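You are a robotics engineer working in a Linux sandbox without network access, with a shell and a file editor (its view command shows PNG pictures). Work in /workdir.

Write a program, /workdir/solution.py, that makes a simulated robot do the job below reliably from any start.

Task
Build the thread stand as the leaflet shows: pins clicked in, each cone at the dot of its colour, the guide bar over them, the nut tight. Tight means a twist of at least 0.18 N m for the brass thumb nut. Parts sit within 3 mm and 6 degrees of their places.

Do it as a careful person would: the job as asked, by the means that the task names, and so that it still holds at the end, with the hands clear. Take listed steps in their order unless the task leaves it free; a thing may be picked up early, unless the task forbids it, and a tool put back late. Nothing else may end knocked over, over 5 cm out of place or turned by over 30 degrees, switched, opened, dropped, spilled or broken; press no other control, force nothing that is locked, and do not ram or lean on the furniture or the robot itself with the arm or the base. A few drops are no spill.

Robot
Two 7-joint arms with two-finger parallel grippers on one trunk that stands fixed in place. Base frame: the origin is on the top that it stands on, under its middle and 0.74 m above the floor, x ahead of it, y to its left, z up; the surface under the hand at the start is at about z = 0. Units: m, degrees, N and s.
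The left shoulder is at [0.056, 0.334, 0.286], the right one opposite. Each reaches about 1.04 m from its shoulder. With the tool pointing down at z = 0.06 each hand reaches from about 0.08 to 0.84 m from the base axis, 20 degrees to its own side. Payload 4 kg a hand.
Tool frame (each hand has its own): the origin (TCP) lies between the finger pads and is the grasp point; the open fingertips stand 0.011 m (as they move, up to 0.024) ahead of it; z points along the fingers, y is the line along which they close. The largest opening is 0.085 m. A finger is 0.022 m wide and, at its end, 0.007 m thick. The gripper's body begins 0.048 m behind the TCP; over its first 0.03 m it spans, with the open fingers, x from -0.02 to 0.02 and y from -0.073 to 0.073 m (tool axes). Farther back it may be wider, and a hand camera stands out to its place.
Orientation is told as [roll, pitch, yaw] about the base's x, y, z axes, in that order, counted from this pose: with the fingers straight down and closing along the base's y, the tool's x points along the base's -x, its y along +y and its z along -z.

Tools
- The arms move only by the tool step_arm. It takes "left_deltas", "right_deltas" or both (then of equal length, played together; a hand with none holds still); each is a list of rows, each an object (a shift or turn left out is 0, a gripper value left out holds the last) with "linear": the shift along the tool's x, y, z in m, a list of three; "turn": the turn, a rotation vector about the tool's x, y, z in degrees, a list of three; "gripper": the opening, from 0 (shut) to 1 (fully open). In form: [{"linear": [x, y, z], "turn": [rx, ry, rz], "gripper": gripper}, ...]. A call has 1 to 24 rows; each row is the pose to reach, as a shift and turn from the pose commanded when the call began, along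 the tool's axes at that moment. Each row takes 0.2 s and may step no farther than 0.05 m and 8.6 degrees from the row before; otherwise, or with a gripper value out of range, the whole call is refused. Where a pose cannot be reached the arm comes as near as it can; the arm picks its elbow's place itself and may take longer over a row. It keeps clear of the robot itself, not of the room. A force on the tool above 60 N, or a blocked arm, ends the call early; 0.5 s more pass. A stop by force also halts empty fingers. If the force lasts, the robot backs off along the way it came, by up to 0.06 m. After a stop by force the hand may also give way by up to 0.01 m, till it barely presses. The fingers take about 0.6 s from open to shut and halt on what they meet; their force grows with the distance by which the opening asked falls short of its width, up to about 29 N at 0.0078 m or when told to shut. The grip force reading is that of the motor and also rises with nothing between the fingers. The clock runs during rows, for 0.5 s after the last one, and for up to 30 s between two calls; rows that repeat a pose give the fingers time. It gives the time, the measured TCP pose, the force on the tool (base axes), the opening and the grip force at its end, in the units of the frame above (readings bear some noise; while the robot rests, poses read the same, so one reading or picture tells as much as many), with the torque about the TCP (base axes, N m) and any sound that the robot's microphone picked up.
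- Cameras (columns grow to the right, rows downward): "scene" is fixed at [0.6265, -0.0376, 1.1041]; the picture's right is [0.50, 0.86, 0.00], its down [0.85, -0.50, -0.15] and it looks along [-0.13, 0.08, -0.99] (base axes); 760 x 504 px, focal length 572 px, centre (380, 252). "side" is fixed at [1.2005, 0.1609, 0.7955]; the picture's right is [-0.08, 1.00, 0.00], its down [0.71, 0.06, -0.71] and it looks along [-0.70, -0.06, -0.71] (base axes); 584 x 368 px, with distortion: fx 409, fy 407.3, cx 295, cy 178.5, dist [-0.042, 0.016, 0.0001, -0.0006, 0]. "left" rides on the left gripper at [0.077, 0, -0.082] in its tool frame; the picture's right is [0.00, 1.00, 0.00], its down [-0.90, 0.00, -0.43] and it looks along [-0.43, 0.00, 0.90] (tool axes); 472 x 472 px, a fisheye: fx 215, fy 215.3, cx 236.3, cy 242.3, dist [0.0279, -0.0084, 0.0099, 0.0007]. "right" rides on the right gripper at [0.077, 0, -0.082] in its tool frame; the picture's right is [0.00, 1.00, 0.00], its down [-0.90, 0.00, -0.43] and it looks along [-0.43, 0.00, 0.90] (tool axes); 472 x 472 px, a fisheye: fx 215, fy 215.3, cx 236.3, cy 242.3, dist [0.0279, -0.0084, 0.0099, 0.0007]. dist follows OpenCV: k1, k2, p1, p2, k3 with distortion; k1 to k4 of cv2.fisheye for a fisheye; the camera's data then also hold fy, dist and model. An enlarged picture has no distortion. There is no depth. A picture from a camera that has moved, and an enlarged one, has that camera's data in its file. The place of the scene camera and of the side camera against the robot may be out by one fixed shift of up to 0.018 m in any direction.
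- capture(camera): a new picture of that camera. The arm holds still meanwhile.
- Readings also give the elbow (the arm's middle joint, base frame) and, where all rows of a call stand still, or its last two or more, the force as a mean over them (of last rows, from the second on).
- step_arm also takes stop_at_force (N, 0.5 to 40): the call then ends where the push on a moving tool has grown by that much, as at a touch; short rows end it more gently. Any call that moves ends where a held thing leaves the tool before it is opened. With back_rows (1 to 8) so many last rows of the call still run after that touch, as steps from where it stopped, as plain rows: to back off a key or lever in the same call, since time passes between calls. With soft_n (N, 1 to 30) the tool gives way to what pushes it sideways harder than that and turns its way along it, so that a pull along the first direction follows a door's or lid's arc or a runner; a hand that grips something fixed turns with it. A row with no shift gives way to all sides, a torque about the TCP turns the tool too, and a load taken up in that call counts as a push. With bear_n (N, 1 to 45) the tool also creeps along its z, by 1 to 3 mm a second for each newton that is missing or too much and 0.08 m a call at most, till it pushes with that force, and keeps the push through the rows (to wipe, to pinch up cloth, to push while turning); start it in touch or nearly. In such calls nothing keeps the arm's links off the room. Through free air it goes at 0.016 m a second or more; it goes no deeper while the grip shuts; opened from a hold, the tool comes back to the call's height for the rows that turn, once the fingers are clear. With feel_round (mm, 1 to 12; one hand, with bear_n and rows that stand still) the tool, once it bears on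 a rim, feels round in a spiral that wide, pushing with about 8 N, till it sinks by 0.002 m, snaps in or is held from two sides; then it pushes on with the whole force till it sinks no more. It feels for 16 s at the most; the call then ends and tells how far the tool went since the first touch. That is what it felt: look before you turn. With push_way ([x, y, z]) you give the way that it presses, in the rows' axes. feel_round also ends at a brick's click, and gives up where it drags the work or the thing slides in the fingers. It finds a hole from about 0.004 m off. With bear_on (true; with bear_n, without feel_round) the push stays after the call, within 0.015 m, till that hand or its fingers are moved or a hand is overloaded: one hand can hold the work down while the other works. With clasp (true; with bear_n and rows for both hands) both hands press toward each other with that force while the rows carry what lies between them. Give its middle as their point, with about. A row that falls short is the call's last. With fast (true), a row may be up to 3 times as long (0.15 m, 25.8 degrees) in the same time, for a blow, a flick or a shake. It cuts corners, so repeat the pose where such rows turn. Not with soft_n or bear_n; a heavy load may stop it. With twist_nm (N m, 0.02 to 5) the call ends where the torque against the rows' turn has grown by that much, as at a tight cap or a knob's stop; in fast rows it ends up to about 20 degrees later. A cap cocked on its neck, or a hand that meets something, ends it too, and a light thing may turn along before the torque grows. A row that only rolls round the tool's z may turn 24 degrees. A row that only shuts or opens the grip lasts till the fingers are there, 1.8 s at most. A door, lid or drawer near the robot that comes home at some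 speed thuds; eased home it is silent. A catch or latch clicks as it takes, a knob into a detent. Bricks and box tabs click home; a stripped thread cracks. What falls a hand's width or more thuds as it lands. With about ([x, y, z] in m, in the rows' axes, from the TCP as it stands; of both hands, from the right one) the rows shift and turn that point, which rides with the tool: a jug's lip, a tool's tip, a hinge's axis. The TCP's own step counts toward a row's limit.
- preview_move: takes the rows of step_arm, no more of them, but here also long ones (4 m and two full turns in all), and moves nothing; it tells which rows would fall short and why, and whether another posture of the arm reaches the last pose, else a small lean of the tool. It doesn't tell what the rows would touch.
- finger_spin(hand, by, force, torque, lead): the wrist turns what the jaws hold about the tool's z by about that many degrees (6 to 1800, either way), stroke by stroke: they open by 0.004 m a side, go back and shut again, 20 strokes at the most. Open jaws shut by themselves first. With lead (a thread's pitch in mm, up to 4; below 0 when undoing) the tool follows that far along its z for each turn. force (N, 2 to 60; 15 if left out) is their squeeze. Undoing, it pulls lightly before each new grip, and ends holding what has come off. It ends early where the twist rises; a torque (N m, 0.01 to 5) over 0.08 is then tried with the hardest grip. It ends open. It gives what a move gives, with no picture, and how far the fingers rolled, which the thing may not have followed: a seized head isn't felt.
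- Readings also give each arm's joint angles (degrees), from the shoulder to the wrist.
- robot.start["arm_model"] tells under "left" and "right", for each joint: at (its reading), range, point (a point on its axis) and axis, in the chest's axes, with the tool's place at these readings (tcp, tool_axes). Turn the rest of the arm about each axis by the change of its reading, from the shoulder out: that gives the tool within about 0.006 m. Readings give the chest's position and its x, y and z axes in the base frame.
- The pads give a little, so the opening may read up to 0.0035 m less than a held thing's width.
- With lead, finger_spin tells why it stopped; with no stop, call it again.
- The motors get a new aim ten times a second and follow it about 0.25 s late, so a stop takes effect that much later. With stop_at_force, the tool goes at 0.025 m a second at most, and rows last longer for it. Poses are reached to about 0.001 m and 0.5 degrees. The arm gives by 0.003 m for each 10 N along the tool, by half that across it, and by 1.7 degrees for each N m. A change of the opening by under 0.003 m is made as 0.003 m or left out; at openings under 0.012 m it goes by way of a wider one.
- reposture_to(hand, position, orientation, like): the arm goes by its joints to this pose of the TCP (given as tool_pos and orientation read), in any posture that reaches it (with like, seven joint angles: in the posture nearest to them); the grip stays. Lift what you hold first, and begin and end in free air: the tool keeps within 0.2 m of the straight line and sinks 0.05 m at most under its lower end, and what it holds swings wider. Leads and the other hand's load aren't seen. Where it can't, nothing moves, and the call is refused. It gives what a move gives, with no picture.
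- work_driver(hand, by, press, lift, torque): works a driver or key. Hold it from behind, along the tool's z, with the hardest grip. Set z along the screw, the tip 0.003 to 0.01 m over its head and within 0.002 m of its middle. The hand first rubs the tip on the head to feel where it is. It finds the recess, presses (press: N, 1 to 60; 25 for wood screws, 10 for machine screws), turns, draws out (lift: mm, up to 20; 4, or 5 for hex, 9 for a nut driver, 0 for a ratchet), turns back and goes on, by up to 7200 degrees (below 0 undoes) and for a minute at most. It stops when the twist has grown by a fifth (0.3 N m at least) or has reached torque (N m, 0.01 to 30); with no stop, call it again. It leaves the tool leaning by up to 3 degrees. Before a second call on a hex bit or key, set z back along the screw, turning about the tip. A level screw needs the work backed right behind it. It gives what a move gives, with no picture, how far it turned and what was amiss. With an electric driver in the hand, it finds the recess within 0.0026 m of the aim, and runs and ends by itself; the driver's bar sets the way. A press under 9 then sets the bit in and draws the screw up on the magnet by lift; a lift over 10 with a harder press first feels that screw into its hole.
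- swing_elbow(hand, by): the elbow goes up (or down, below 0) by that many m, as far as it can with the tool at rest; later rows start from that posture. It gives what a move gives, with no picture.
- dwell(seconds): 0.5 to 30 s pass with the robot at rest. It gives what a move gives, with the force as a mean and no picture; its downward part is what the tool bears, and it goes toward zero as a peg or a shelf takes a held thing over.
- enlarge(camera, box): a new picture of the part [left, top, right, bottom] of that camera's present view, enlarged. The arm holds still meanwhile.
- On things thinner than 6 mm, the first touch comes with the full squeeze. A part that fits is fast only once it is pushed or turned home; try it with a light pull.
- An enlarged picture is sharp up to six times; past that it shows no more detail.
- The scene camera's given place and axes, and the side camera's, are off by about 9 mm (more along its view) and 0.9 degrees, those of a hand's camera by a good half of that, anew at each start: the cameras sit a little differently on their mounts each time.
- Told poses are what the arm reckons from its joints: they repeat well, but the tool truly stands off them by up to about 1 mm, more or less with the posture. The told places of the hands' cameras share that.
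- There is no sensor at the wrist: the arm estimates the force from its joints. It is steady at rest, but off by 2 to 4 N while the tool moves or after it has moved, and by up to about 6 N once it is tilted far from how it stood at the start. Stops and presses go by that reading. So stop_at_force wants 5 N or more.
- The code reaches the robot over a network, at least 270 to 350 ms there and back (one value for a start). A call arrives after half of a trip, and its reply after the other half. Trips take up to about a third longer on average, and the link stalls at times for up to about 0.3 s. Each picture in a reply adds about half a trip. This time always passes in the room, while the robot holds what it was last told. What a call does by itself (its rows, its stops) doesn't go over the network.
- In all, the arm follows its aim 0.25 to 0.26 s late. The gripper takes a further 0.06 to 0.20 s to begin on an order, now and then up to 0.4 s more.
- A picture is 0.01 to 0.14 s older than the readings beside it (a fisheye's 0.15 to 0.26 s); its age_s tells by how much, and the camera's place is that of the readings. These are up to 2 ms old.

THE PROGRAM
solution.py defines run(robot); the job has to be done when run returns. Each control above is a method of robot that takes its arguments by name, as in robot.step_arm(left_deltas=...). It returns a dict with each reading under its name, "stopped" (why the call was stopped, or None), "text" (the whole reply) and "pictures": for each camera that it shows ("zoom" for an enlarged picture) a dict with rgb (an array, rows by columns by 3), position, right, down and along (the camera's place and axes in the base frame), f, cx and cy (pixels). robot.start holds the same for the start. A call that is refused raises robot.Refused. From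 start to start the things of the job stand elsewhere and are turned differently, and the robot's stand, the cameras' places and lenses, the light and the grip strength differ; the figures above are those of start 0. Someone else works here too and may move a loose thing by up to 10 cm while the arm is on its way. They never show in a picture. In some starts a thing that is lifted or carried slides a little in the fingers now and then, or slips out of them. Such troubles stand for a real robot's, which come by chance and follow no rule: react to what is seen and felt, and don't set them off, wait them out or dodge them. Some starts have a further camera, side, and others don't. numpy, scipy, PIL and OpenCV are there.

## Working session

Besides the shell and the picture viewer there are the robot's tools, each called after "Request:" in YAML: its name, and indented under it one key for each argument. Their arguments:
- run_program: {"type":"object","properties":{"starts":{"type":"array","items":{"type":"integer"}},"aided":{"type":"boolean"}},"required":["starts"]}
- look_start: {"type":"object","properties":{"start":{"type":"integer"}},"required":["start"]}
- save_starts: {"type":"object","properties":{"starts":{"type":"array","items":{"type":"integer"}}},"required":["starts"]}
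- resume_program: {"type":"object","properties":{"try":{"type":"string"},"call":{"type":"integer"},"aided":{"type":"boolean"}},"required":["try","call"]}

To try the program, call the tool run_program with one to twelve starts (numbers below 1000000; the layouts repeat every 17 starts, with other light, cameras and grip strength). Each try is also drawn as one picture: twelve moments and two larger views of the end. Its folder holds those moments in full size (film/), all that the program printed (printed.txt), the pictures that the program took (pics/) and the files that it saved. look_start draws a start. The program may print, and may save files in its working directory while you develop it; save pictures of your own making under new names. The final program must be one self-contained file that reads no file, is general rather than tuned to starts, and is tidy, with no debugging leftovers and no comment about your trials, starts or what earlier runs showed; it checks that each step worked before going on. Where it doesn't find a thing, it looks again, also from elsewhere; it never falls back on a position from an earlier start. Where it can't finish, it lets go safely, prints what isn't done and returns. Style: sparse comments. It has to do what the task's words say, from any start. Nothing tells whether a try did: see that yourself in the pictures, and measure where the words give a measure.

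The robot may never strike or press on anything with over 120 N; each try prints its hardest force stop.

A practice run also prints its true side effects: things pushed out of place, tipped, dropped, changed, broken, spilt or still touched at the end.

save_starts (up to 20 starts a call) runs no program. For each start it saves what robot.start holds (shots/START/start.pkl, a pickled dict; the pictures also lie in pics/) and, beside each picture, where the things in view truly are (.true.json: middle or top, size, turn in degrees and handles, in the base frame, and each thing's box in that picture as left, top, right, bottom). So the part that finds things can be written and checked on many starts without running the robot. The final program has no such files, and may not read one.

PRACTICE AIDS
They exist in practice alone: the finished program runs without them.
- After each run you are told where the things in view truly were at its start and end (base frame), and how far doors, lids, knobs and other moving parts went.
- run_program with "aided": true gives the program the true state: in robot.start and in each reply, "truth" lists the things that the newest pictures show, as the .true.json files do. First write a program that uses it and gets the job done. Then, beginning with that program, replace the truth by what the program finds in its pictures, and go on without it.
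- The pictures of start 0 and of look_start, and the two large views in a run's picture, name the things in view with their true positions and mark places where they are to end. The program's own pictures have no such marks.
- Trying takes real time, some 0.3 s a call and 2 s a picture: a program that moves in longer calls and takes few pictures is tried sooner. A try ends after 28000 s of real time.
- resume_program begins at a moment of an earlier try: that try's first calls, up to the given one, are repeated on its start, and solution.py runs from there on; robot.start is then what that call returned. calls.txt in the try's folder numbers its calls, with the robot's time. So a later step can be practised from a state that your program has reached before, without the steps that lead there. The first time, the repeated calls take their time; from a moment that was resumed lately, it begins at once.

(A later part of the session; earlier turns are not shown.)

```bash
cd /workdir && cat src/d_arm.py
```

```text
FULL_OPEN = 0.085
TRUNK_RADIUS = 0.06
SHOULDER_RADIUS = 0.08
FOREARM_RADIUS = 0.05


class Arm:
    def __init__(self, cell, hand):
        self.cell, self.hand = cell, hand
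        self.kin = Kinematics(cell.reply, hand)
        self.wide = View(cell.reply["pictures"][hand])
        self.mounts = [self.pose.inv() * self.wide.told]
        self.mount = self.mounts[0]
        self.correction = np.zeros(6)
        self.calibrated = False
        self.held, self.width = None, 0.0
        self.commanded, self.agreed = self.pose, 1

    def reading(self, name):
        return np.array(self.cell.reply[f"{self.hand}_{name}"], float)

    @property
    def pose(self):
        turn = Rotation.from_euler("xyz", self.reading("orientation"), degrees=True)
        return Pose(self.reading("tool_pos"), turn.as_matrix() @ TOOL_DOWN)

    @property
    def opening(self):
        return float(np.clip(self.reading("opening"), 0, FULL_OPEN))

    def bearing(self, point):
        return heading(np.array(point[:2]) - self.kin.shoulder[:2])

    def fingers(self, pose):
        balls = hand_balls(self.opening)
        balls = balls[balls[:, 2] > -0.08]
        return np.c_[pose(balls[:, :3]), balls[:, 3]]

    def clearance(self, poses, opening=None, skip=(), load=True):
        """For each pose, the least distance of the hand and its load from anything else; the other arm is parked."""
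        balls = hand_balls(self.opening if opening is None else opening)
        if self.held and load:
            carried = self.held.part.balls.copy()
            carried[:, :3] = self.held.local(carried[:, :3])
            balls = np.vstack([balls, carried])
        points = np.concatenate([[pose(balls[:, :3]) for pose in poses], self.kin.forearms(poses)], 1)
        radii = np.r_[balls[:, 3], [FOREARM_RADIUS] * 3]
        gaps = np.minimum(points[..., 2], self.cell.unknown_distance(points))
        for centre, radius in (([0, 0], TRUNK_RADIUS), (self.kin.shoulder[:2] * [1, -1], SHOULDER_RADIUS)):
            gaps = np.minimum(gaps, np.linalg.norm(points[..., :2] - centre, axis=-1) - radius)
        for thing in self.cell.others(self.held):
            if thing not in skip:
                corners = thing.points
                near = ((points > corners.min(0) - 0.12) & (points < corners.max(0) + 0.12)).all(-1)
                gaps[near] = np.minimum(gaps[near], thing.distance(points[near]))
        return (gaps - radii).min(1)

    def margin(self, pose):
        return self.kin.margin(self.kin.solve(pose))

    def track(self, asked=None):
        """Rows count from the commanded pose, about which the readings scatter."""
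        shift, turn = self.pose.gap(asked) if asked else (1, 0)
        self.agreed = min(self.agreed + 1, 4) if shift < 1.4 * MM and turn < 1 else 1
        self.commanded = (asked or self.pose).toward(self.pose, 1 / self.agreed)

    def act(self, name, **arguments):
        reply = self.cell.call(name, hand=self.hand, **arguments)
        self.track()
        return reply

    def play(self, poses, opening=None, **options):
        """Runs through the poses, a row each; True unless the robot stopped it."""
        for first in range(0, len(poses), 24):
            batch = poses[first:first + 24]
            steps = [self.commanded.inv() * pose for pose in batch]
            rows = [{"linear": step.p.round(6).tolist(), "turn": turn_of(step.R).round(4).tolist()} for step in steps]
            if opening is not None:
                rows[0]["gripper"] = float(np.clip(opening / FULL_OPEN, 0, 1))
            stopped = self.cell.call("step_arm", **{f"{self.hand}_deltas": rows}, **options)["stopped"]
            if any(any(row["linear"] + row["turn"]) for row in rows) or options:
                self.track(None if stopped or "bear_n" in options else batch[-1])
            if self.held and (self.opening < 0.5 * self.width or "left the tool" in str(stopped)):
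                thing, self.held = self.held, None
                thing.put(thing.pose, lost=True)
                raise Trouble(f"the {thing} slipped out of the fingers")
            if stopped:
                return False
        return True

    def slide(self, goal, step=0.02, **options):
        """A straight move."""
        start = self.commanded
        shift, turn = start.gap(goal)
        count = max(1, math.ceil(shift / step), math.ceil(turn / 7))
        return self.play([start.toward(goal, k / count) for k in range(1, count + 1)], **options)

    def reach(self, goal, step=0.02):
        """A straight move through free air, repeated if it falls short."""
        for _ in range(3):
            if self.slide(goal, step) and self.pose.gap(goal)[0] < 1.4 * MM and self.pose.gap(goal)[1] < 1:
                return
        raise Trouble(f"the {self.hand} arm did not get there")

    def creep(self, goal, step, force=10):
        """A straight move that ends at a touch; True if there was none."""
        return self.slide(goal, step, stop_at_force=force)

    def bear(self, force, rows=5, sway=0.0, **options):
        """Presses down; swaying round frees a part that binds."""
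        circuit = [self.commanded.moved(rot(UP, turn) @ [sway, 0, 0]) for turn in range(0, 360, 45) for _ in range(2) if sway]
        down = self.commanded.R.T @ -UP
        return self.play(circuit + [self.commanded] * rows, bear_n=force, push_way=down.tolist(), **options)

    def grip(self, opening):
        self.play([self.commanded] * 2, opening)

    def route(self, goal, height, pull):
        """Up, across and down; pull draws the high part toward the middle of the reach and rights the hand."""
        start = self.commanded
        (yaw0, *tilt0), (yaw1, *tilt1) = split(start), split(goal)
        yaw0 += 360 * math.floor((self.bearing(start.p) - yaw0) / 360 + 1)
        yaw1 += 360 * math.floor((self.bearing(goal.p) - yaw1) / 360 + 1)
        corners = [np.r_[start.p, yaw0, tilt0], np.r_[goal.p, yaw1, tilt1]]
        if height:
            above = [np.r_[c[:2], max(c[2], height), c[3:]] for c in corners]
            for corner in above:
                outward = corner[:2] - self.kin.shoulder[:2]
                corner[:2] -= unit(outward) * pull * np.sign(np.linalg.norm(outward) - 0.45)
                corner[4] *= 1 - pull / 0.1
            corners[1:1] = above
        corners = np.array(corners)
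        legs = np.diff(corners, axis=0)
        rows = np.maximum(np.linalg.norm(legs[:, :3], axis=1) / (0.03 if self.held else 0.042),
                          (np.hypot(legs[:, 3], legs[:, 4]) + abs(legs[:, 5])) / 7.5)
        marks = np.r_[0, np.cumsum(rows + 1e-6)]
        ramp = np.r_[0.3, 0.65, np.ones(max(0, math.ceil(marks[-1] - 1.9))), 0.65, 0.3]
        at = np.cumsum(ramp) / ramp.sum() * marks[-1]
        path = np.array([np.interp(at, marks, column) for column in corners.T]).T
        return [tool_pose(row[:3], *row[3:]) for row in path[:-1]] + [goal]

    def can_follow(self, path):
        joints = [self.kin.solve(pose) for pose in path]
        if min(map(self.kin.margin, joints)) < min(2, self.margin(self.pose) - 1):
            return False
        return all(a is None or b is None or abs(a - b).max() < 90 for a, b in zip(joints, joints[1:]))

    def travel(self, goal, opening=None):
        """Goes through free air by the lowest clear route. The elbow swings low while a steeply leaning hand turns,
        so such a turn is made high up and in stages."""
        wide = max(self.opening, opening or 0)
        ends = self.clearance([self.pose, goal], wide)
        steep = min(self.pose.tilt, goal.tilt) < 140 and self.pose.gap(goal)[1] > 30
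        heights = np.arange(0.33, 0.56, 0.03) if steep else [0, *np.arange(min(self.pose.p[2], goal.p[2]) + 0.03, 0.56, 0.03)]
        best = None
        for pull, height in itertools.product((0, 0.05, 0.1), heights):
            path = self.route(goal, height, pull)
            way = np.array([[np.linalg.norm(pose.p - end.p) for end in (self.pose, goal)] for pose in path])
            wanted = np.minimum(self.cell.berth, (ends - 2 * MM + 0.12 * np.maximum(way - 0.03, 0)).min(1))
            lack = (wanted - self.clearance(path, wide)).max()
            if (best is None or lack < best[0]) and self.can_follow(path):
                best = lack, path
                if lack <= 0:
                    break
        if best is None or best[0] > 0.6 * self.cell.berth:
            raise Trouble(f"the {self.hand} arm has no clear route")
        path = best[1] + [goal]
        stage = 5 if steep else len(path)
        for first in range(0, len(path), stage):
            if not self.play(path[first:first + stage], opening):
                raise Trouble(f"the {self.hand} arm was stopped on its way")
            self.raise_elbow()
        if self.pose.gap(goal)[0] > 0.03 or self.pose.gap(goal)[1] > 15:
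            raise Trouble(f"the {self.hand} arm did not get there")
        if self.agreed == 1:
            self.reach(goal)

    def raise_elbow(self):
        """Returns the elbow to the top, which the plans assume."""
        joints = self.kin.solve(self.pose)
        if joints is not None and np.linalg.norm(self.kin.forward(joints)[1][3] - self.reading("elbow")) > 0.06:
            self.act("swing_elbow", by=0.3)

    @property
    def park_pose(self):
        bearing = 55 * np.sign(self.kin.shoulder[1])
        return tool_pose([*(self.kin.shoulder + rot(UP, bearing) @ [0.4, 0, 0])[:2], 0.44], bearing + 180)

    def park(self):
        goal = self.park_pose
        if self.pose.gap(goal)[0] < 0.02:
            return
        if self.pose.p[2] < 0.4:
            outward = self.pose.p[:2] - self.kin.shoulder[:2]
            spot = self.kin.shoulder[:2] + unit(outward) * np.clip(np.linalg.norm(outward), 0.3, 0.55)
            bearing = self.bearing(spot)
            self.travel(tool_pose([*spot, 0.42], bearing + np.clip((split(self.pose)[0] - bearing) % 360, 30, 330)))
        orientation = Rotation.from_matrix(goal.R @ TOOL_DOWN).as_euler("xyz", degrees=True)
        self.act("reposture_to", position=goal.p.tolist(), orientation=orientation.tolist(),
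                 like=self.kin.solve(goal).tolist())

    def preview(self, pose):
        """The view that the camera would have from a tool pose, without its picture."""
        self.wide.camera, self.wide.balls = (pose * self.mount).nudged(self.correction), self.fingers(pose)
        return self.wide

    def look(self, points, border=0.012):
        """An enlarged picture of these points from the hand's camera."""
        wide, points = self.preview(self.pose), np.atleast_2d(points)
        pad = wide.picture["f"] * border / np.linalg.norm(points - wide.camera.p, axis=1).min()
        picture = self.cell.enlarge(self.hand, wide, wide.project(points), pad)
        if len(self.mounts) < 30:
            self.mounts.append(self.pose.inv() * picture_pose(picture))
            turns = Rotation.from_matrix([m.R for m in self.mounts])
            self.mount = Pose(np.median([m.p for m in self.mounts], axis=0), turns.mean().as_matrix())
        view = View(picture, self.correction, wide.balls)
        view.tool = view.told * self.mount.inv()
        return view

    def aim(self, point, distance, yaw, lean):
        """The tool pose from which the camera looks straight at a point."""
        pose = tool_pose(point, yaw, lean)
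        return pose.moved(-pose.R @ self.mount([0, 0, distance]))
```

```bash
cd /workdir && cat src/e_cell.py
```

```text
KIT = {BASE: 1, BAR: 1, CONE: 4, HOLDER: 3, BLOCK: 1, NUT: 1}
BASE_MARKS = np.array([*HOLES, *DOTS, SOCKET])
SCENE_TILES = ((0.45, 0.12), (0.25, -0.1), (0.68, 0.34), (0.25, 0.25), (0.6, -0.1), (0.55, 0.5), (0.8, 0.1))
SWEEP = ((0.45, 0.15), (0.25, 0.25), (0.45, 0.4), (0.7, 0.5), (0.7, 0.25), (0.55, -0.05), (0.3, -0.2), (0.2, 0.0))


class Cell:
    """The robot and what is known of the table."""

    def __init__(self, robot):
        self.robot, self.reply = robot, robot.start
        self.scene = View(robot.start["pictures"]["scene"])
        self.things, self.ground, self.fence, self.rest = [], [], None, None
        self.berth, self.clearing = 0.06, (np.zeros(2), -9.0)
        self.heard = ""
        self.dot_votes, self.mirages = [], []
        self.arms = [Arm(self, hand) for hand in HANDS]

    def call(self, name, **arguments):
        try:
            reply = getattr(self.robot, name)(**arguments)
        except self.robot.Refused as refusal:
            raise Trouble(f"{name} was refused: {refusal}") from None
        if "left_tool_pos" in reply:
            self.reply = reply
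            self.heard += "".join(line for line in reply["text"].splitlines() if line.startswith("heard"))
        return reply

    def enlarge(self, camera, wide, pixels, pad):
        size = np.array(wide.rgb.shape[1::-1])
        low, high = pixels.min(0) - pad, pixels.max(0) + pad
        half = np.minimum(size * max(((high - low) / size).max(), 1 / 6), size) / 2
        middle = np.clip((low + high) / 2, half, size - half)
        box = np.r_[middle - half, middle + half].round().astype(int).tolist()
        return self.call("enlarge", camera=camera, box=box)["pictures"]["zoom"]

    def all(self, part):
        return [thing for thing in self.things if thing.part is part]

    @property
    def base(self):
        return self.all(BASE)[0]

    def others(self, thing):
        return [other for other in self.things if other is not thing and not other.lost]

    def note_ground(self):
        self.ground += [thing.middle[:2] for thing in self.others(None) if not thing.pose.lying]
        self.ground += [mark[:2] for base in self.all(BASE) for mark in base.pose(BASE_MARKS)]
        self.fence = ConvexHull(self.ground, qhull_options="QJ").equations if len(self.ground) > 3 else None

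    def beyond(self, points):
        """How far points lie outside the ground that the kit was found on."""
        return (points[..., :2] @ self.fence[:, :2].T + self.fence[:, 2]).max(-1)

    def unknown_distance(self, points):
        """Outside that ground and the clearing round a stray part, something as tall as the leaflet may be in the way."""
        if self.fence is None:
            return points[..., 2] - 0.27
        centre, radius = self.clearing
        outside = np.minimum(self.beyond(points), np.linalg.norm(points[..., :2] - centre, axis=-1) - radius)
        return np.maximum(points[..., 2] - 0.27, 0.87 * (0.06 + 0.55 * points[..., 2] - outside))

    def free_places(self, thing, tilt):
        """Poses for a thing on the emptiest parts of the table, and the room that each has to spare."""
        def room(points):
            gaps = [other.distance(points) for other in self.others(thing)] + [0.07 - 4 * self.beyond(points)]
            return np.min(gaps + [np.linalg.norm(points - self.rest, axis=-1) - 0.07], 0)

        low, high = np.min(self.ground, 0), np.max(self.ground, 0)
        spots = np.array(list(itertools.product(*(np.arange(a, b, 0.03) for a, b in zip(low, high)), [0.015])))
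        places = [thing.part.resting(spot, 0, tilt).spun(yaw, spot)
                  for spot in spots[np.argsort(-room(spots))[:40]] for yaw in range(0, 360, 30)]
        return places, room(np.array([place(thing.part.balls[::3, :3]) for place in places])).min(1)

    def lift_hands(self):
        rises = {arm: arm.pose.R.T @ UP * max(0, 0.42 - arm.pose.p[2]) for arm in self.arms}
        self.call("step_arm", **{f"{arm.hand}_deltas": [{"linear": (rise * k / 10).tolist()} for k in range(1, 11)]
                                 for arm, rise in rises.items()})
        for arm in self.arms:
            arm.track()
            arm.park()

    def make_way(self, arm):
        for other in self.arms:
            if other is not arm:
                other.park()

    def scene_view(self, centre, radius):
        scene = self.scene
        picture = self.enlarge("scene", scene, scene.project([centre]), radius / scene.pixel(centre))
        return View(picture, np.r_[(scene.told.inv() * scene.camera).p, 0, 0, 0])

    def overlook(self, centre, distance, arms):
        """Takes a camera to a new place above a point; gives its arm, or None where none gets there."""
        options = [(arm, arm.aim(centre, distance, arm.bearing(centre) + turn, lean))
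                   for arm in arms for turn in range(30, 360, 50) for lean in (22, 0, -12)]
        options = [(min(arm.margin(pose), 25) + 20 * arm.calibrated + split(pose)[1] / 3, arm, pose) for arm, pose in options
                   if arm.margin(pose) > 5 and arm.clearance([pose], FULL_OPEN)[0] > 0.03
                   and (pose.gap(arm.pose)[0] > 0.15 or pose.gap(arm.pose)[1] > 60)]
        for _, arm, pose in sorted(options, key=lambda option: -option[0])[:3]:
            with suppress(Trouble):
                self.make_way(arm)
                arm.travel(pose, None if arm.held else FULL_OPEN)
                return arm
        return None

    def hand_views(self, places, radius):
        for x, y, *_ in places:
            centre = np.r_[x, y, 0.03]
            arm = self.overlook(centre, 0.46, [arm for arm in self.arms if arm.held] or self.arms)
            if arm:
                yield arm.look(centre, radius), centre, radius + 0.04

    def views(self, near=None):
        """Looks from ever more places; gives each view with the middle and radius of what it covers."""
        if near is not None:
            yield from self.hand_views([near, near], 0.19)
        for arm in self.arms:
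            if not arm.held:
                arm.park()
        for x, y in SCENE_TILES:
            yield self.scene_view(np.r_[x, y, 0.03], 0.24), np.r_[x, y, 0.03], 0.36
        yield from self.hand_views(SWEEP, 0.22)

    def flats(self, part):
        """The things on which a part may have come to rest."""
        return [] if part in (BASE, BLOCK) else self.all(BASE) + self.all(BLOCK)

    def level(self, part, points):
        """The height of the top under each point."""
        levels = np.zeros(points.shape[:-1])
        for flat in self.flats(part):
            *_, top = flat.part.boxes[0]
            over = flat.distance(points * [1, 1, 0] + UP * top / 2) < -2 * MM
            levels = np.where(over, top, levels)
        return levels

    def settle(self, view, part, pose):
        """The pose, along the line of sight, in which a part rests on what is under it."""
        mark = part.middle if pose.lying else part.middle * [1, 1, 0] + UP * part.top
        seen = place = pose(mark)
        sight = (view.camera.p - seen) / (view.camera.p - seen)[2]
        for _ in range(2):
            if pose.lying:
                poses = [part.resting(place, 0, tilt).spun(heading(pose.R[:, 2]), place)
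                         for tilt in part.tilts[-1] + np.arange(-30, 31, 2)]
                points = np.array([p(part.keel) for p in poses])
                rises = (self.level(part, points) - points[..., 2]).max(1)
                rest = min((p.raised(rise) for p, rise in zip(poses, rises)), key=lambda p: p(mark)[2])
            else:
                level = self.level(part, place)
                if part is BAR and (view.tool is None or abs(pose.p[2] - REST_TOP) < abs(pose.p[2] - level)):
                    level = REST_TOP
                rest = part.resting(place, level).spun(pose.yaw, place)
            place = seen + sight * (rest(mark) - seen)[2]
        return rest.moved(place - rest(mark))

    def match(self, view, part, guess, radius, swing, others, depth=MM, most=4):
        """Parts of a kind that rest about as guessed, the best first."""
        slack = [5 * MM, 5 * MM, depth, 0, 0, 3 if part.period else 0]
        fits = []
        for fit in view.candidates(part, guess, radius, swing, most) + [Fit(guess)]:
            pose = self.settle(view, part, fit.pose)
            if not pose.lying:
                fit = view.fit(CAPS.get(part, part), pose, slack, (4 if part.radius > 0.05 else 1.5) * MM, others)
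            elif part in CAPS:
                ridge = pose(line((-8, 0, 0), (-8, 0, part.top / MM))[:, :3])
                shifts = scatter(pose, [0, MM, 5 * MM, 0, 0, 0], [0.5 * MM] * 6)
                pose = view.best_of(part, shifts, [0, MM, 2 * MM, 1, 0, 0], others, 3).pose
                fit = Fit(pose, fit.support, view.free(ridge, Thing(part, pose), others).mean() ** 3)
            else:
                fit = view.fit_fallen(part, pose, others)
            if part is BAR and view.tool and 0.3 < fit.support < 0.8:
                tilted = view.fit_fallen(part, fit.pose, others)
                fit = tilted if tilted.support > fit.support + 0.1 else fit
            if fit.seen > 0.25 and fit.support > 0.62 and looks_right(view, part, fit.pose):
                fit.colour = cone_colour(view, fit.pose) if part is CONE and not pose.lying else None
                if part is not BAR or fit.pose.tilt < 4:
                    fit.pose = self.settle(view, part, fit.pose)
                if not self.taken(view, Thing(part, fit.pose), others):
                    fits.append(fit)
        return sorted(fits, key=lambda fit: -fit.support)

    def taken(self, view, thing, known):
        """Whether a known thing is in that place or, for a standing rod, anywhere behind its cap."""
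        part, cap = thing.part, thing.pose([0, 0, thing.part.top])
        behind = np.linspace(cap, view.onto_table(cap), 40 if part in CAPS and not thing.pose.lying else 0)
        rivals = [t for t in known if t not in self.flats(part) and getattr(t.parent, "part", None) is not part]
        return any(rival.distance(thing.middle) < 0.008 or (rival.distance(behind) < 2 * MM).any() for rival in rivals)

    def spot(self, view, part, centre, radius, known, tilt=0):
        """Parts of a kind in a wide view, other than the known things."""
        found = []
        guess = part.resting(centre, REST_TOP if part is BAR else 0, tilt)
        depth = 0.01 if part.radius > 0.05 else 3 * MM
        for fit in self.match(view, part, guess, radius, 180, known, depth, 20 if part in CAPS else 8):
            thing = Thing(part, fit.pose, colour=fit.colour)
            whole = not part.period or view.shows(thing.points).all()
            doubtful = (tilt or part in CAPS) and not (view.tool and amid_wood(view, thing, known))
            if fit.good(0.62 if tilt else 0.72, 0.35) and whole and not doubtful and not self.taken(view, thing, found):
                found.append(thing)
        return found

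    def survey(self):
        """Finds the kit."""
        for view, centre, radius in self.views():
            for part, count in KIT.items():
                lacking = count - len(self.all(part))
                found = self.spot(view, part, centre, radius, self.things)[:lacking] if lacking else []
                self.things += found
                if found and part is BAR:
                    self.rest = found[0].middle
                if found and part is BLOCK:
                    self.things += [Thing(PIN, Pose(seat), found[0]) for seat in PIN_SEATS]
                    self.things += [Thing(MAST, Pose(MAST_SEAT), found[0])]
                    self.orient(view, found[0])
            self.note_ground()
            if all(len(self.all(part)) == count for part, count in KIT.items()):
                return

    def orient(self, view, block):
        """Tells the two ends of the block apart by what stands in it."""
        def support(pose):
            block.put(pose)
            riders = [thing for thing in self.things if thing.parent is block]
            slack = [2 * MM, 2 * MM, MM, 0.5, 0.5, 0]
            fits = [view.best_of(t.part, scatter(t.pose, [4 * MM, 4 * MM, 0, 0, 0, 0], [MM] * 6), slack, self.others(t), 2)
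                    for t in riders]
            return sum(fit.support * fit.seen for fit in fits)

        block.put(max([block.pose, block.pose * upright([0, 0, 0], 180)], key=support))

    def finds(self, view, centre, radius, thing, nests):
        """Where a view shows a thing: in one of its nests, or standing or lying in the open."""
        part, others = thing.part, self.others(thing)
        for nest in nests if view.tool else ():
            poses = leanings(part, nest.pose) if part in CAPS else scatter(nest.pose, [2 * MM, 2 * MM, 3 * MM, 0, 0, 0], [MM] * 6)
            fit = view.best_of(CAPS.get(part, part), poses, [0.5 * MM] * 3 + [0.2] * 3, others, 3)
            if fit.good(0.75, 0.35) and (part not in CAPS or looks_right(view, part, fit.pose)):
                yield nest
        for tilt in part.tilts if view.tool else (0,):
            yield from self.spot(view, part, centre, radius, others, tilt)

    def seek(self, thing, nests=()):
        """Finds a thing that is no longer where it was; places that misled twice are passed over."""
        if not thing.lost and (thing.pose.lying or thing.part in CAPS):
            self.mirages.append(thing.middle)
        for view, centre, radius in self.views(thing.middle):
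            for found in self.finds(view, centre, radius, thing, nests):
                misled = sum(np.linalg.norm(found.middle - mirage) < 0.02 for mirage in self.mirages)
                if found.colour in (thing.colour, None) and misled < 2 and self.beyond(found.middle) < 0.25:
                    thing.put(found.pose, found.parent)
                    if thing.part is BLOCK:
                        self.orient(view, thing)
                    return self.note_ground()
        self.mirages = []
        raise Trouble(f"the {thing} is nowhere to be seen")

    def refind(self, arm, thing, support=0.0):
        """Finds a loose thing close to where it was, from where the hand is."""
        view = arm.look(thing.points, 0.03)
        fits = self.match(view, thing.part, thing.pose, 0.03, 18 if thing.pose.lying else 8, self.others(thing))
        if not fits or fits[0].support < support:
            return False
        thing.put(fits[0].pose)
        thing.colour = fits[0].colour or thing.colour
        return True

    def calibrate(self, arm):
        """Finds how the hand's camera truly sits, from views of the base."""
        base, first = self.base, self.base.pose
        centre = base.pose([0, 0.014, PLATE_TOP])
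        outward = centre[:2] - arm.kin.shoulder[:2]
        spot = arm.kin.shoulder[:2] + unit(outward) * np.clip(np.linalg.norm(outward), 0.36, 0.58)
        bearing = arm.bearing(spot)
        poses = [tool_pose([*spot, 0.29], bearing + turn) for turn in (180, 290)]
        poses += [tool_pose([*spot, 0.185], bearing + turn) for turn in (300, 180, 60)]
        poses += [tool_pose([*spot, 0.29], bearing + 70)]
        poses += [arm.aim(centre + rot(UP, bearing) @ [along, 0, 0], 0.33, bearing + turn, 22)
                  for along, turn in ((-0.06, 110), (0.07, 150))]
        sights = []
        for pose in poses:
            lifted = [pose.raised(rise) for rise in (0, 0.04, 0.08, 0.14)]
            lifted = [pose for pose in lifted if arm.margin(pose) > 4 and arm.clearance([pose], FULL_OPEN)[0] > 0.03]
            if not lifted:
                continue
            arm.travel(lifted[0], FULL_OPEN)
            view = arm.look(base.pose(BASE_MARKS), 0.02 if sights else 0.045)
            fits = self.match(view, BASE, base.pose, 0.045, 6, self.others(base), 8 * MM, 2)
            if fits and fits[0].good():
                fit = view.fit(BASE, fits[0].seen_at, [0.01] * 3 + [2] * 3, 1.5 * MM, self.others(base))
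                sights.append((view, view.project(fit.pose(BASE_MARKS))))
                base.put(upright([*fit.pose.p[:2], 0], fit.pose.yaw))
                if view.free(fit.pose(DOTS), Thing(BASE, fit.pose), self.others(base)).all():
                    self.dot_votes.append(dot_colours(view, fit.pose))
        if len(sights) < 5:
            self.seek(base)
            raise Trouble("too few views of the base")

        def misses(x):
            marks = upright(x[6:9], math.degrees(x[9]))(BASE_MARKS)
            slips = x[10:].reshape(-1, 6)
            rows = [(lens(view.picture, view.told.nudged(x[:6] + slip).inv()(marks)) - pixels).ravel() / 0.1
                    for (view, pixels), slip in zip(sights, slips)]
            return np.concatenate([*rows, (slips / ([0.2 * MM] * 3 + [0.0005] * 3)).ravel(), x[:6] / 0.01, [x[8] / MM]])

        guess = np.r_[arm.correction, base.pose.p, math.radians(base.pose.yaw), np.zeros(6 * len(sights))]
        x = least_squares(misses, guess, x_scale=1e-3).x
        if abs(x[10:].reshape(-1, 6)[:, :3]).max() > 1.2 * MM:
            raise Trouble("the views of the base disagree")
        base.put(upright(x[6:9], math.degrees(x[9])))
        if not any(other.calibrated for other in self.arms):
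            shift = np.r_[(base.pose.p - first.p)[:2], 0]
            self.scene.camera = self.scene.camera.moved(shift)
            for thing in self.others(base):
                if thing.parent is None:
                    thing.put(thing.pose.moved(shift))
        arm.correction, arm.calibrated, self.berth = x[:6], True, 0.035
```

```bash
cd /workdir && cat src/c_vision.py; cat dev/x7.py; cat dev/sm.sh; cat dev/mk.sh
```

```text
def picture_pose(picture):
    axes = np.array([picture["right"], picture["down"], picture["along"]], float).T
    return Pose(picture["position"], Rotation.from_matrix(axes).as_matrix())


def lens(picture, points):
    """Pixels of points given in the camera's own frame."""
    x, y, z = np.moveaxis(points, -1, 0)
    if picture.get("model") == "fisheye":
        r = np.hypot(x, y) + 1e-12
        angle = np.arctan2(r, z)
        scale = angle * np.polyval([*picture["dist"][3::-1], 1], angle ** 2) / r
    else:
        scale = 1 / np.maximum(z, 1e-4)
    fx, fy = picture["f"], picture.get("fy", picture["f"])
    return np.stack([picture["cx"] + fx * x * scale, picture["cy"] + fy * y * scale], -1)


def apart(part, a, b):
    """How far a part moves at most from one pose to the other."""
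    return np.linalg.norm(a(part.balls[:, :3]) - b(part.balls[:, :3]), axis=1).max()


def edge_field(rgb):
    """The direction of the sharp edges, as vectors at twice their angle."""
    gx, gy = (cv2.Sobel(rgb, cv2.CV_32F, *order) / 8 for order in ((1, 0), (0, 1)))
    power = (gx * gx + gy * gy).sum(-1)
    ridge = np.maximum(np.sqrt(power) - cv2.GaussianBlur(np.sqrt(power), (0, 0), 2), 0)
    weight = ridge / (ridge + 0.8) / (power + 1)
    return np.dstack([(gx * gx - gy * gy).sum(-1), 2 * (gx * gy).sum(-1)]) * weight[..., None]


def patch_field(part, rgb, cell):
    """Where the picture shows thread or brass, or else grey patches no wider than the part."""
    r, g, b = np.moveaxis(rgb, -1, 0)
    if part in (CONE, NUT):
        patch = np.clip((np.hypot(2 * r - g - b, math.sqrt(3) * (g - b)) / (r + g + b + 1) - 0.45) / 0.15, 0, 1)
    else:
        disc = cv2.getStructuringElement(cv2.MORPH_ELLIPSE, (int((2 * part.radius + 0.01) / cell) | 1,) * 2)
        patch = np.tanh(cv2.morphologyEx(b - r / 2, cv2.MORPH_TOPHAT, disc) / 20)
    return np.dstack([patch, 0 * patch]).astype(np.float32)


def patch_stencil(part):
    """Points in and around a lying part, weighted for and against, the ends most."""
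    points = np.array(list(itertools.product([0], np.arange(-40, 41) * MM, np.arange(-10, 260) * MM)))
    gap = part.distance(points)
    weight = np.where(abs(points[:, 2] - part.middle[2]) > part.middle[2] - 0.025, 3, 1)
    inside, around = weight * (gap < -MM), weight * (gap > 1.5 * MM) * (gap < 7 * MM)
    values = inside / inside.sum() - around / around.sum()
    return points[values != 0], np.c_[values, 0 * values][values != 0]


class Fit:
    """seen: the share of a part that nothing hides; support: the share of that which the picture bears out."""

    def __init__(self, pose, support=0.0, seen=0.0):
        self.pose, self.support, self.seen = pose, support, seen
        self.seen_at, self.colour = pose, None

    def good(self, support=0.7, seen=0.3):
        return self.support >= support and self.seen >= seen


class View:
    """A picture with its camera's corrected place; balls are the fingers that block it."""

    def __init__(self, picture, correction=np.zeros(6), balls=()):
        self.picture, self.balls = picture, balls
        self.tool = None
        self.told = picture_pose(picture)
        self.camera = self.told.nudged(correction)
        self.rgb = cv2.GaussianBlur(np.asarray(picture["rgb"], np.float32), (0, 0), 0.6)

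    def project(self, points):
        return lens(self.picture, self.camera.inv()(points))

    def onto_table(self, points):
        """Where the lines of sight through these points meet the table."""
        rays = points - self.camera.p
        return points - rays * points[..., 2:] / rays[..., 2:]

    def pixel(self, point):
        return max(self.camera.inv()(point)[2], 0.02) / self.picture["f"]

    def shows(self, points, border=4):
        uv = self.project(points)
        return ((uv > border) & (uv < np.array(self.rgb.shape[1::-1]) - border)).all(-1)

    def sample(self, uv):
        flat = (uv.reshape(-1, uv.shape[-2], 2) - 0.5).astype(np.float32)
        colours = [ndimage.map_coordinates(self.rgb[..., k], flat[..., ::-1].transpose(2, 0, 1), order=1,
                                           mode="nearest") for k in range(3)]
        return np.stack(colours, -1).reshape(*uv.shape[:-1], 3)

    def colour(self, pose, edges):
        points = pose(edges[:, :3])
        return np.median(self.sample(self.project(points)[None])[0], axis=0)

    def unblocked(self, points):
        """Which points lie in the picture and not behind the fingers."""
        rays = points - self.camera.p
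        free, lengths, rays = self.shows(points), np.linalg.norm(rays, axis=-1), unit(rays)
        for *centre, radius in self.balls:
            offset = centre - self.camera.p
            along = rays @ offset
            free &= (along > lengths) | (offset @ offset - along ** 2 > (radius + 0.7 * MM) ** 2)
        return free

    def free(self, points, own, others):
        """Which points nothing hides."""
        rays = unit(self.camera.p - points)
        steps = np.r_[1, 2, 3.5, 5, 7, np.arange(10, 130, 4), np.arange(130, 280, 6)] * MM
        march = points[:, None] + rays[:, None] * steps[:, None]
        free = self.unblocked(points) & (own.distance(march) > -0.25 * MM).all(1)
        low, high = march[..., :2].min((0, 1)), march[..., :2].max((0, 1))
        for other in others:
            reach = other.part.radius + other.part.top * math.sin(math.radians(other.pose.tilt)) + 0.01
            if (other.pose.p[:2] > low - reach).all() and (other.pose.p[:2] < high + reach).all():
                free &= (other.distance(march) > np.minimum(1.5 * MM, 0.2 * steps) - 0.5 * MM).all(1)
        return free

    def find_edges(self, points, tangents, polarity, reach):
        """Looks across each edge; gives the pixels found, the normals and which were found."""
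        uv = self.project(points)
        along = unit(self.project(points + tangents * 1e-4) - uv)
        normal = np.c_[-along[:, 1], along[:, 0]]
        offsets = np.arange(-math.ceil(2 * reach) - 3, math.ceil(2 * reach) + 3.5) / 2
        strip = uv[:, None, None] + np.array([-1.2, 0, 1.2])[:, None, None] * along[:, None, None]
        colours = self.sample(strip + offsets[:, None] * normal[:, None, None])
        across = (colours[:, :, 4:] - colours[:, :, :-4]).mean(1) / 2
        sideways = np.linalg.norm(colours[:, 2, 2:-2] - colours[:, 0, 2:-2], axis=-1) / 2.4
        size = np.linalg.norm(across, axis=-1)
        strength = np.where(polarity[:, None] == 0, size, across.sum(-1) / math.sqrt(3) * polarity[:, None])
        offsets = offsets[2:-2]
        peak = (strength[:, 1:-1] >= strength[:, :-2]) & (strength[:, 1:-1] > strength[:, 2:])
        peak &= (strength[:, 1:-1] > 2.5) & (sideways[:, 1:-1] < 0.6 * size[:, 1:-1] + 0.7)
        merit = peak * np.sqrt(abs(strength[:, 1:-1])) * np.exp(-0.7 * (offsets[1:-1] / reach) ** 2)
        rows, best = np.arange(len(uv)), merit.argmax(1) + 1
        a, b, c = (strength[rows, best + k] for k in (-1, 0, 1))
        offset = offsets[best] + 0.25 * np.clip((c - a) / np.maximum(2 * b - a - c, 1e-6), -1, 1)
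        return uv + normal * offset[:, None], normal, merit.max(1) > 0

    def fit(self, part, pose, slack, reach=4 * MM, others=()):
        """Fits a part's edges. slack: how far it may be off along (m) and about (degrees) its axes."""
        slack = np.maximum(np.r_[slack[:3], np.radians(slack[3:])], 1e-6)
        step, pixel = np.zeros(6), self.pixel(pose(part.middle))
        reach = max(reach / pixel, 2.5)
        for stage, span in enumerate((reach, reach * 0.6, max(reach / 3, 2), max(reach / 6, 1.5), 1.5)):
            now = pose.nudged(step)
            if stage in (0, 2):
                edges = part.edges_from(now.inv()(self.camera.p))
                total = edges[:, 7].sum()
                riders = [Thing(t.part, now * t.local) if getattr(t.parent, "part", None) is part else t for t in others]
                edges = edges[self.free(now(edges[:, :3]), Thing(part, now), riders)]
                if len(edges) < 8:
                    return Fit(pose)
            found, normal, valid = self.find_edges(now(edges[:, :3]), edges[:, 3:6] @ now.R.T, edges[:, 6], span)

            def misses(x):
                return ((self.project(pose.nudged(x)(edges[:, :3])) - found) * normal).sum(1)

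            miss = misses(step)
            slopes = np.array([(misses(step + d) - miss) / 1e-5 for d in np.eye(6) * 1e-5]).T
            change = np.zeros(6)
            for scale in np.maximum(span * np.array([1, 0.5, 0.3, 0.25, 0.25]), 0.5):
                weight = valid * edges[:, 7] / (1 + ((miss + slopes @ change) / scale) ** 2) ** 2 / (2 * scale) ** 2
                normal_matrix = slopes.T @ (slopes * weight[:, None]) + np.diag(slack ** -2)
                change = -np.linalg.solve(normal_matrix, slopes.T @ (weight * miss) + step / slack ** 2)
            step += change
        hit = valid & (abs(misses(step)) < max(1.0, 0.3 * MM / pixel))
        weight = edges[:, 7]
        return Fit(pose.nudged(step), weight[hit].sum() / weight.sum(), weight.sum() / total)

    def rank(self, edges, shifts, turns, blur):
        """How well the edges match the picture at each of many poses."""
        field = cv2.GaussianBlur(edge_field(self.rgb), (0, 0), blur)
        scores = []
        for first in range(0, len(shifts), 2000):
            p, R = shifts[first:first + 2000], turns[first:first + 2000]
            points = np.einsum("nij,kj->nki", R, edges[:, :3]) + p[:, None]
            uv = self.project(points)
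            tx, ty = np.moveaxis(unit(self.project(points + np.einsum("nij,kj->nki", R, edges[:, 3:6]) * 1e-4) - uv), -1, 0)
            seen = cv2.remap(field, (uv - 0.5).astype(np.float32), None, cv2.INTER_LINEAR)
            scores.append((seen[..., 0] * (ty * ty - tx * tx) - seen[..., 1] * 2 * tx * ty) @ edges[:, 7])
        return np.concatenate(scores) / edges[:, 7].sum()

    def best_of(self, part, poses, slack, others=(), most=5):
        """Fits a part from the likeliest of many poses around the first."""
        edges = part.edges_from(poses[0].inv()(self.camera.p))
        edges = edges[self.free(poses[0](edges[:, :3]), Thing(part, poses[0]), others)]
        if len(edges) < 8:
            return Fit(poses[0])
        blur = max(1.0, 0.5 * MM / self.pixel(poses[0](part.middle)))
        scores = self.rank(edges, np.array([p.p for p in poses]), np.array([p.R for p in poses]), blur)
        starts = []
        for i in np.argsort(-scores)[:200]:
            if len(starts) < most and all(apart(part, poses[i], other) > 2.5 * MM for other in starts):
                starts.append(poses[i])
        return max((self.fit(part, pose, slack, 1.5 * MM, others) for pose in starts), key=lambda f: f.support)

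    def candidates(self, part, guess, radius, swing, most):
        """Likely poses: the guess, shifted by up to the radius and spun by up to the swing.
        A standing part is matched by the edges of its top, a lying one by its patch of colour."""
        lying, centre = guess.lying, guess(part.middle)
        z = centre[2] if lying else guess.p[2] + part.top
        extent = np.linalg.norm((guess(part.balls[:, :3]) - centre)[:, :2], axis=1).max()
        step, swing = min(6, 0.16 / extent), min(swing, 180 if lying else part.period / 2)
        fine = max(0.8 * self.pixel([*centre[:2], z]), 0.4 * MM)
        shrink = max(1, round(min(extent / 40, 1.8 * MM) / fine))
        cell = fine * shrink
        size = cv2.getOptimalDFTSize(int(2 * (radius + extent) / cell) + 24)
        axis = (np.arange(size * shrink) - (size // 2 + 0.5) * shrink + 0.5) * fine
        grid = np.stack(np.broadcast_arrays(centre[0] + axis[None], centre[1] + axis[:, None], z), -1)
        uv = (self.project(grid) - 0.5).astype(np.float32)
        flat = cv2.remap(self.rgb, uv[..., 0], uv[..., 1], cv2.INTER_LINEAR, borderMode=cv2.BORDER_REPLICATE)
        if lying:
            field = patch_field(part, cv2.resize(flat, (size, size), interpolation=cv2.INTER_AREA), cell)
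            field *= self.unblocked(grid[::shrink, ::shrink])[..., None]
            points, values = patch_stencil(part)
        else:
            field = cv2.resize(edge_field(flat) * self.shows(grid, 1)[..., None], (size, size), interpolation=cv2.INTER_AREA)
            field = cv2.GaussianBlur(field, (0, 0), 1.1) - cv2.GaussianBlur(field, (0, 0), 6)
            edges = part.edges[abs(part.edges[:, 2] - part.top) < MM]
            points = edges[:, :3]
        spectrum = cv2.dft(field, flags=cv2.DFT_COMPLEX_OUTPUT)
        best, best_spin = np.zeros((size, size), np.float32), np.zeros((size, size))
        for spin in np.linspace(-swing, swing, 1 + 2 * math.ceil(swing / step)):
            pose = guess.spun(spin, centre)
            if not lying:
                tx, ty, _ = pose.R @ edges[:, 3:6].T
                values = np.c_[ty * ty - tx * tx, -2 * tx * ty] / len(edges)
            x, y, _ = np.round((pose(points) - centre) / cell).astype(int).T
            stencil = np.zeros((size, size, 2), np.float32)
            np.add.at(stencil, (y % size, x % size), values)
            product = cv2.mulSpectrums(spectrum, cv2.dft(stencil, flags=cv2.DFT_COMPLEX_OUTPUT), 0, conjB=True)
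            score = cv2.idft(product, flags=cv2.DFT_SCALE)[..., 0]
            best_spin[score > best] = spin
            best = np.maximum(best, score)
        axis = (np.arange(size) - size // 2) * cell
        best *= np.hypot(axis[None], axis[:, None]) <= radius
        peaks = best == ndimage.maximum_filter(best, int((40 if lying else 6) * MM / cell) | 1)
        ranked = sorted(zip(*np.nonzero(peaks & (best > max(0.025, 0.45 * best.max())))), key=lambda ij: -best[ij])
        return [Fit(guess.spun(best_spin[i, j], centre).moved([axis[j], axis[i], 0]), best[i, j], 1.0) for i, j in ranked[:most]]

    def fit_fallen(self, part, pose, others):
        """Fits a part that may rest with one side higher."""
        middle = pose * Pose(part.middle)
        if pose.lying:
            poses = scatter(middle, [0, 3 * MM, 8 * MM, 9, 15, 0], [MM, 1.5 * MM, 2 * MM, 3, 5, 1])
            slack = [5 * MM, 3 * MM, 4 * MM, 3, 5, 0]
        else:
            poses = scatter(middle, [4 * MM, 4 * MM, 0, 16, 16, 3], [2 * MM] * 3 + [4, 4, 1.5])
            slack = [3 * MM, 3 * MM, 8 * MM, 4, 4, 2]
        return self.best_of(part, [p * Pose(-part.middle) for p in poses], slack, others, 2)


HUES = {"red": 0, "yellow": 48, "green": 130, "blue": 220}


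def name_colour(shares):
    r, g, b = shares
    hue = heading([2 * r - g - b, math.sqrt(3) * (g - b)])
    return "black" if np.ptp(shares) < 0.23 else min(HUES, key=lambda name: abs(wrap(hue - HUES[name])))


def cone_colour(view, pose):
    """The thread's colour against the white of the core."""
    return name_colour(view.colour(pose, circle(0, 0, 91, 16.5)) / (view.colour(pose, circle(0, 0, 105, 9.6)) + 1))


def dot_colours(view, pose):
    """The dots' colours against the grey of the plate."""
    ratios = [view.colour(pose, circle(*dot / MM, 3)) / (view.colour(pose, circle(*dot / MM, 8.3)) + 1) for dot in DOTS]
    return tuple(name_colour(ratio / ratio.max()) for ratio in ratios)


def amid_wood(view, thing, others):
    """A hand's camera shows the table on both sides of a thing, except where known things hide it."""
    radius, top = thing.part.radius / MM, thing.part.top / MM
    for side in (-1, 1):
        ends = [((0, y, 0), (0, y, top)) if thing.pose.lying else ((-20, y, top), (20, y, top))
                for y in side * (radius + np.array([7, 14, 21]))]
        points = view.onto_table(thing.pose(np.vstack([line(a, b, count=12)[:, :3] for a, b in ends])))
        r, _, b = view.sample(view.project(points)[None])[0].T
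        hidden = view.unblocked(points) & ~view.free(points, thing, others)
        if np.mean(hidden | (r > 1.43 * b)) < 0.65:
            return False
    return True


def looks_right(view, part, pose):
    """Tells a part from a chance match of edges by its shades."""
    def shade(*shape):
        return view.colour(pose, shape[0](*shape[1:]))

    if pose.lying:
        return True
    if part in CAPS:
        face = shade(circle, 0, 0, part.top / MM, 1 if part is PIN else 6)
        return face.min() > max(100, 0.78 * face.max())
    if part is BASE:
        return len(set(dot_colours(view, pose)) - {"black"}) >= 2
    if part is BLOCK:
        r, g, b = shade(rectangle, 0, 0, 26, 90, 25) / (shade(rectangle, 0, 0, 0, 125, 60) + 1)
        return r > 0.8 * b and 0.2 < g < 0.85
    if part is BAR:
        stem, eyelets = shade(rectangle, 0, -30, 10, 6, 15), [shade(circle, x, -65, 10, 3.8) for x in (-78, 0, 78)]
        crossbar = shade(rectangle, 0, -65, 10, 65, 3)
        return min(map(sum, eyelets)) > 1.2 * stem.sum() and np.ptp(stem / (crossbar + 1)) < 0.3 * stem.sum() / crossbar.sum()
    if part is NUT:
        face = shade(circle, 0, 0, 15, 9)
        return shade(circle, 0, 0, 15, 1.2).sum() < 0.7 * face.sum() and face[0] >= face[2]
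    if part is HOLDER:
        return shade(circle, 0, 0, 50, 2.5).sum() < 0.7 * shade(circle, 0, 0, 50, 8.5).sum()
    return True
import random
DROPS = {PIN: 1, HOLDER: 1, CONE: 1, MAST: 1, BAR: 1, NUT: 1}
ARMED = [False]
_bring = Job.bring
def bring(self, step):
    random.seed(CALLS[0] + int(self.cell.base.pose.p[0] * 1e5))
    ARMED[0] = DROPS[step.thing.part] > 0 and not getattr(step, 'dropped', 0)
    if ARMED[0]: DROPS[step.thing.part] -= 1; step.dropped = 1
    try: return _bring(self, step)
    finally: ARMED[0] = False
Job.bring = bring
_play7 = Arm.play
def play(self, poses, opening=None, **k):
    if ARMED[0] and self.held and len(poses) > 6:
        ARMED[0] = False
        n = random.randint(4, max(4, min(14, len(poses) - 3)))
        _play7(self, poses[:n - 3])
        thing, self.held = self.held, None
        _play7(self, poses[n - 3:n], self.width + 0.012)
        thing.put(thing.pose, lost=True); note('FORCED DROP', thing, thing.middle / MM)
        raise Trouble(f"the {thing} slipped out of the fingers")
    return _play7(self, poses, opening, **k)
Arm.play = play
#!/bin/bash
# summary of a batch: sm.sh 023
cd /workdir; for d in $(ls -d runs/$1_* | sort -t t -k3 -n); do echo "## $d $(grep -c '== mount' $d/log.txt) mounts; $(tail -1 $d/log.txt | cut -c1-10); $(grep errors $d/log.txt | tail -1 | cut -d' ' -f5-)"; grep -h '!!\|-> seek\|-> click\|-> put\|calibrate right\|SLID\|UNSEEN\|heard: [^s]\|left the\|state not' $d/log.txt | sed -E 's/ q( -?[0-9]+){7}//; s/  +/ /g' | cut -c1-${2:-220}; done
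#!/bin/bash
cd /workdir; cat src/[a-z]_*.py > solution.py; for f in "$@"; do cat dev/$f.py >> solution.py; done; python3 -m py_compile solution.py
```

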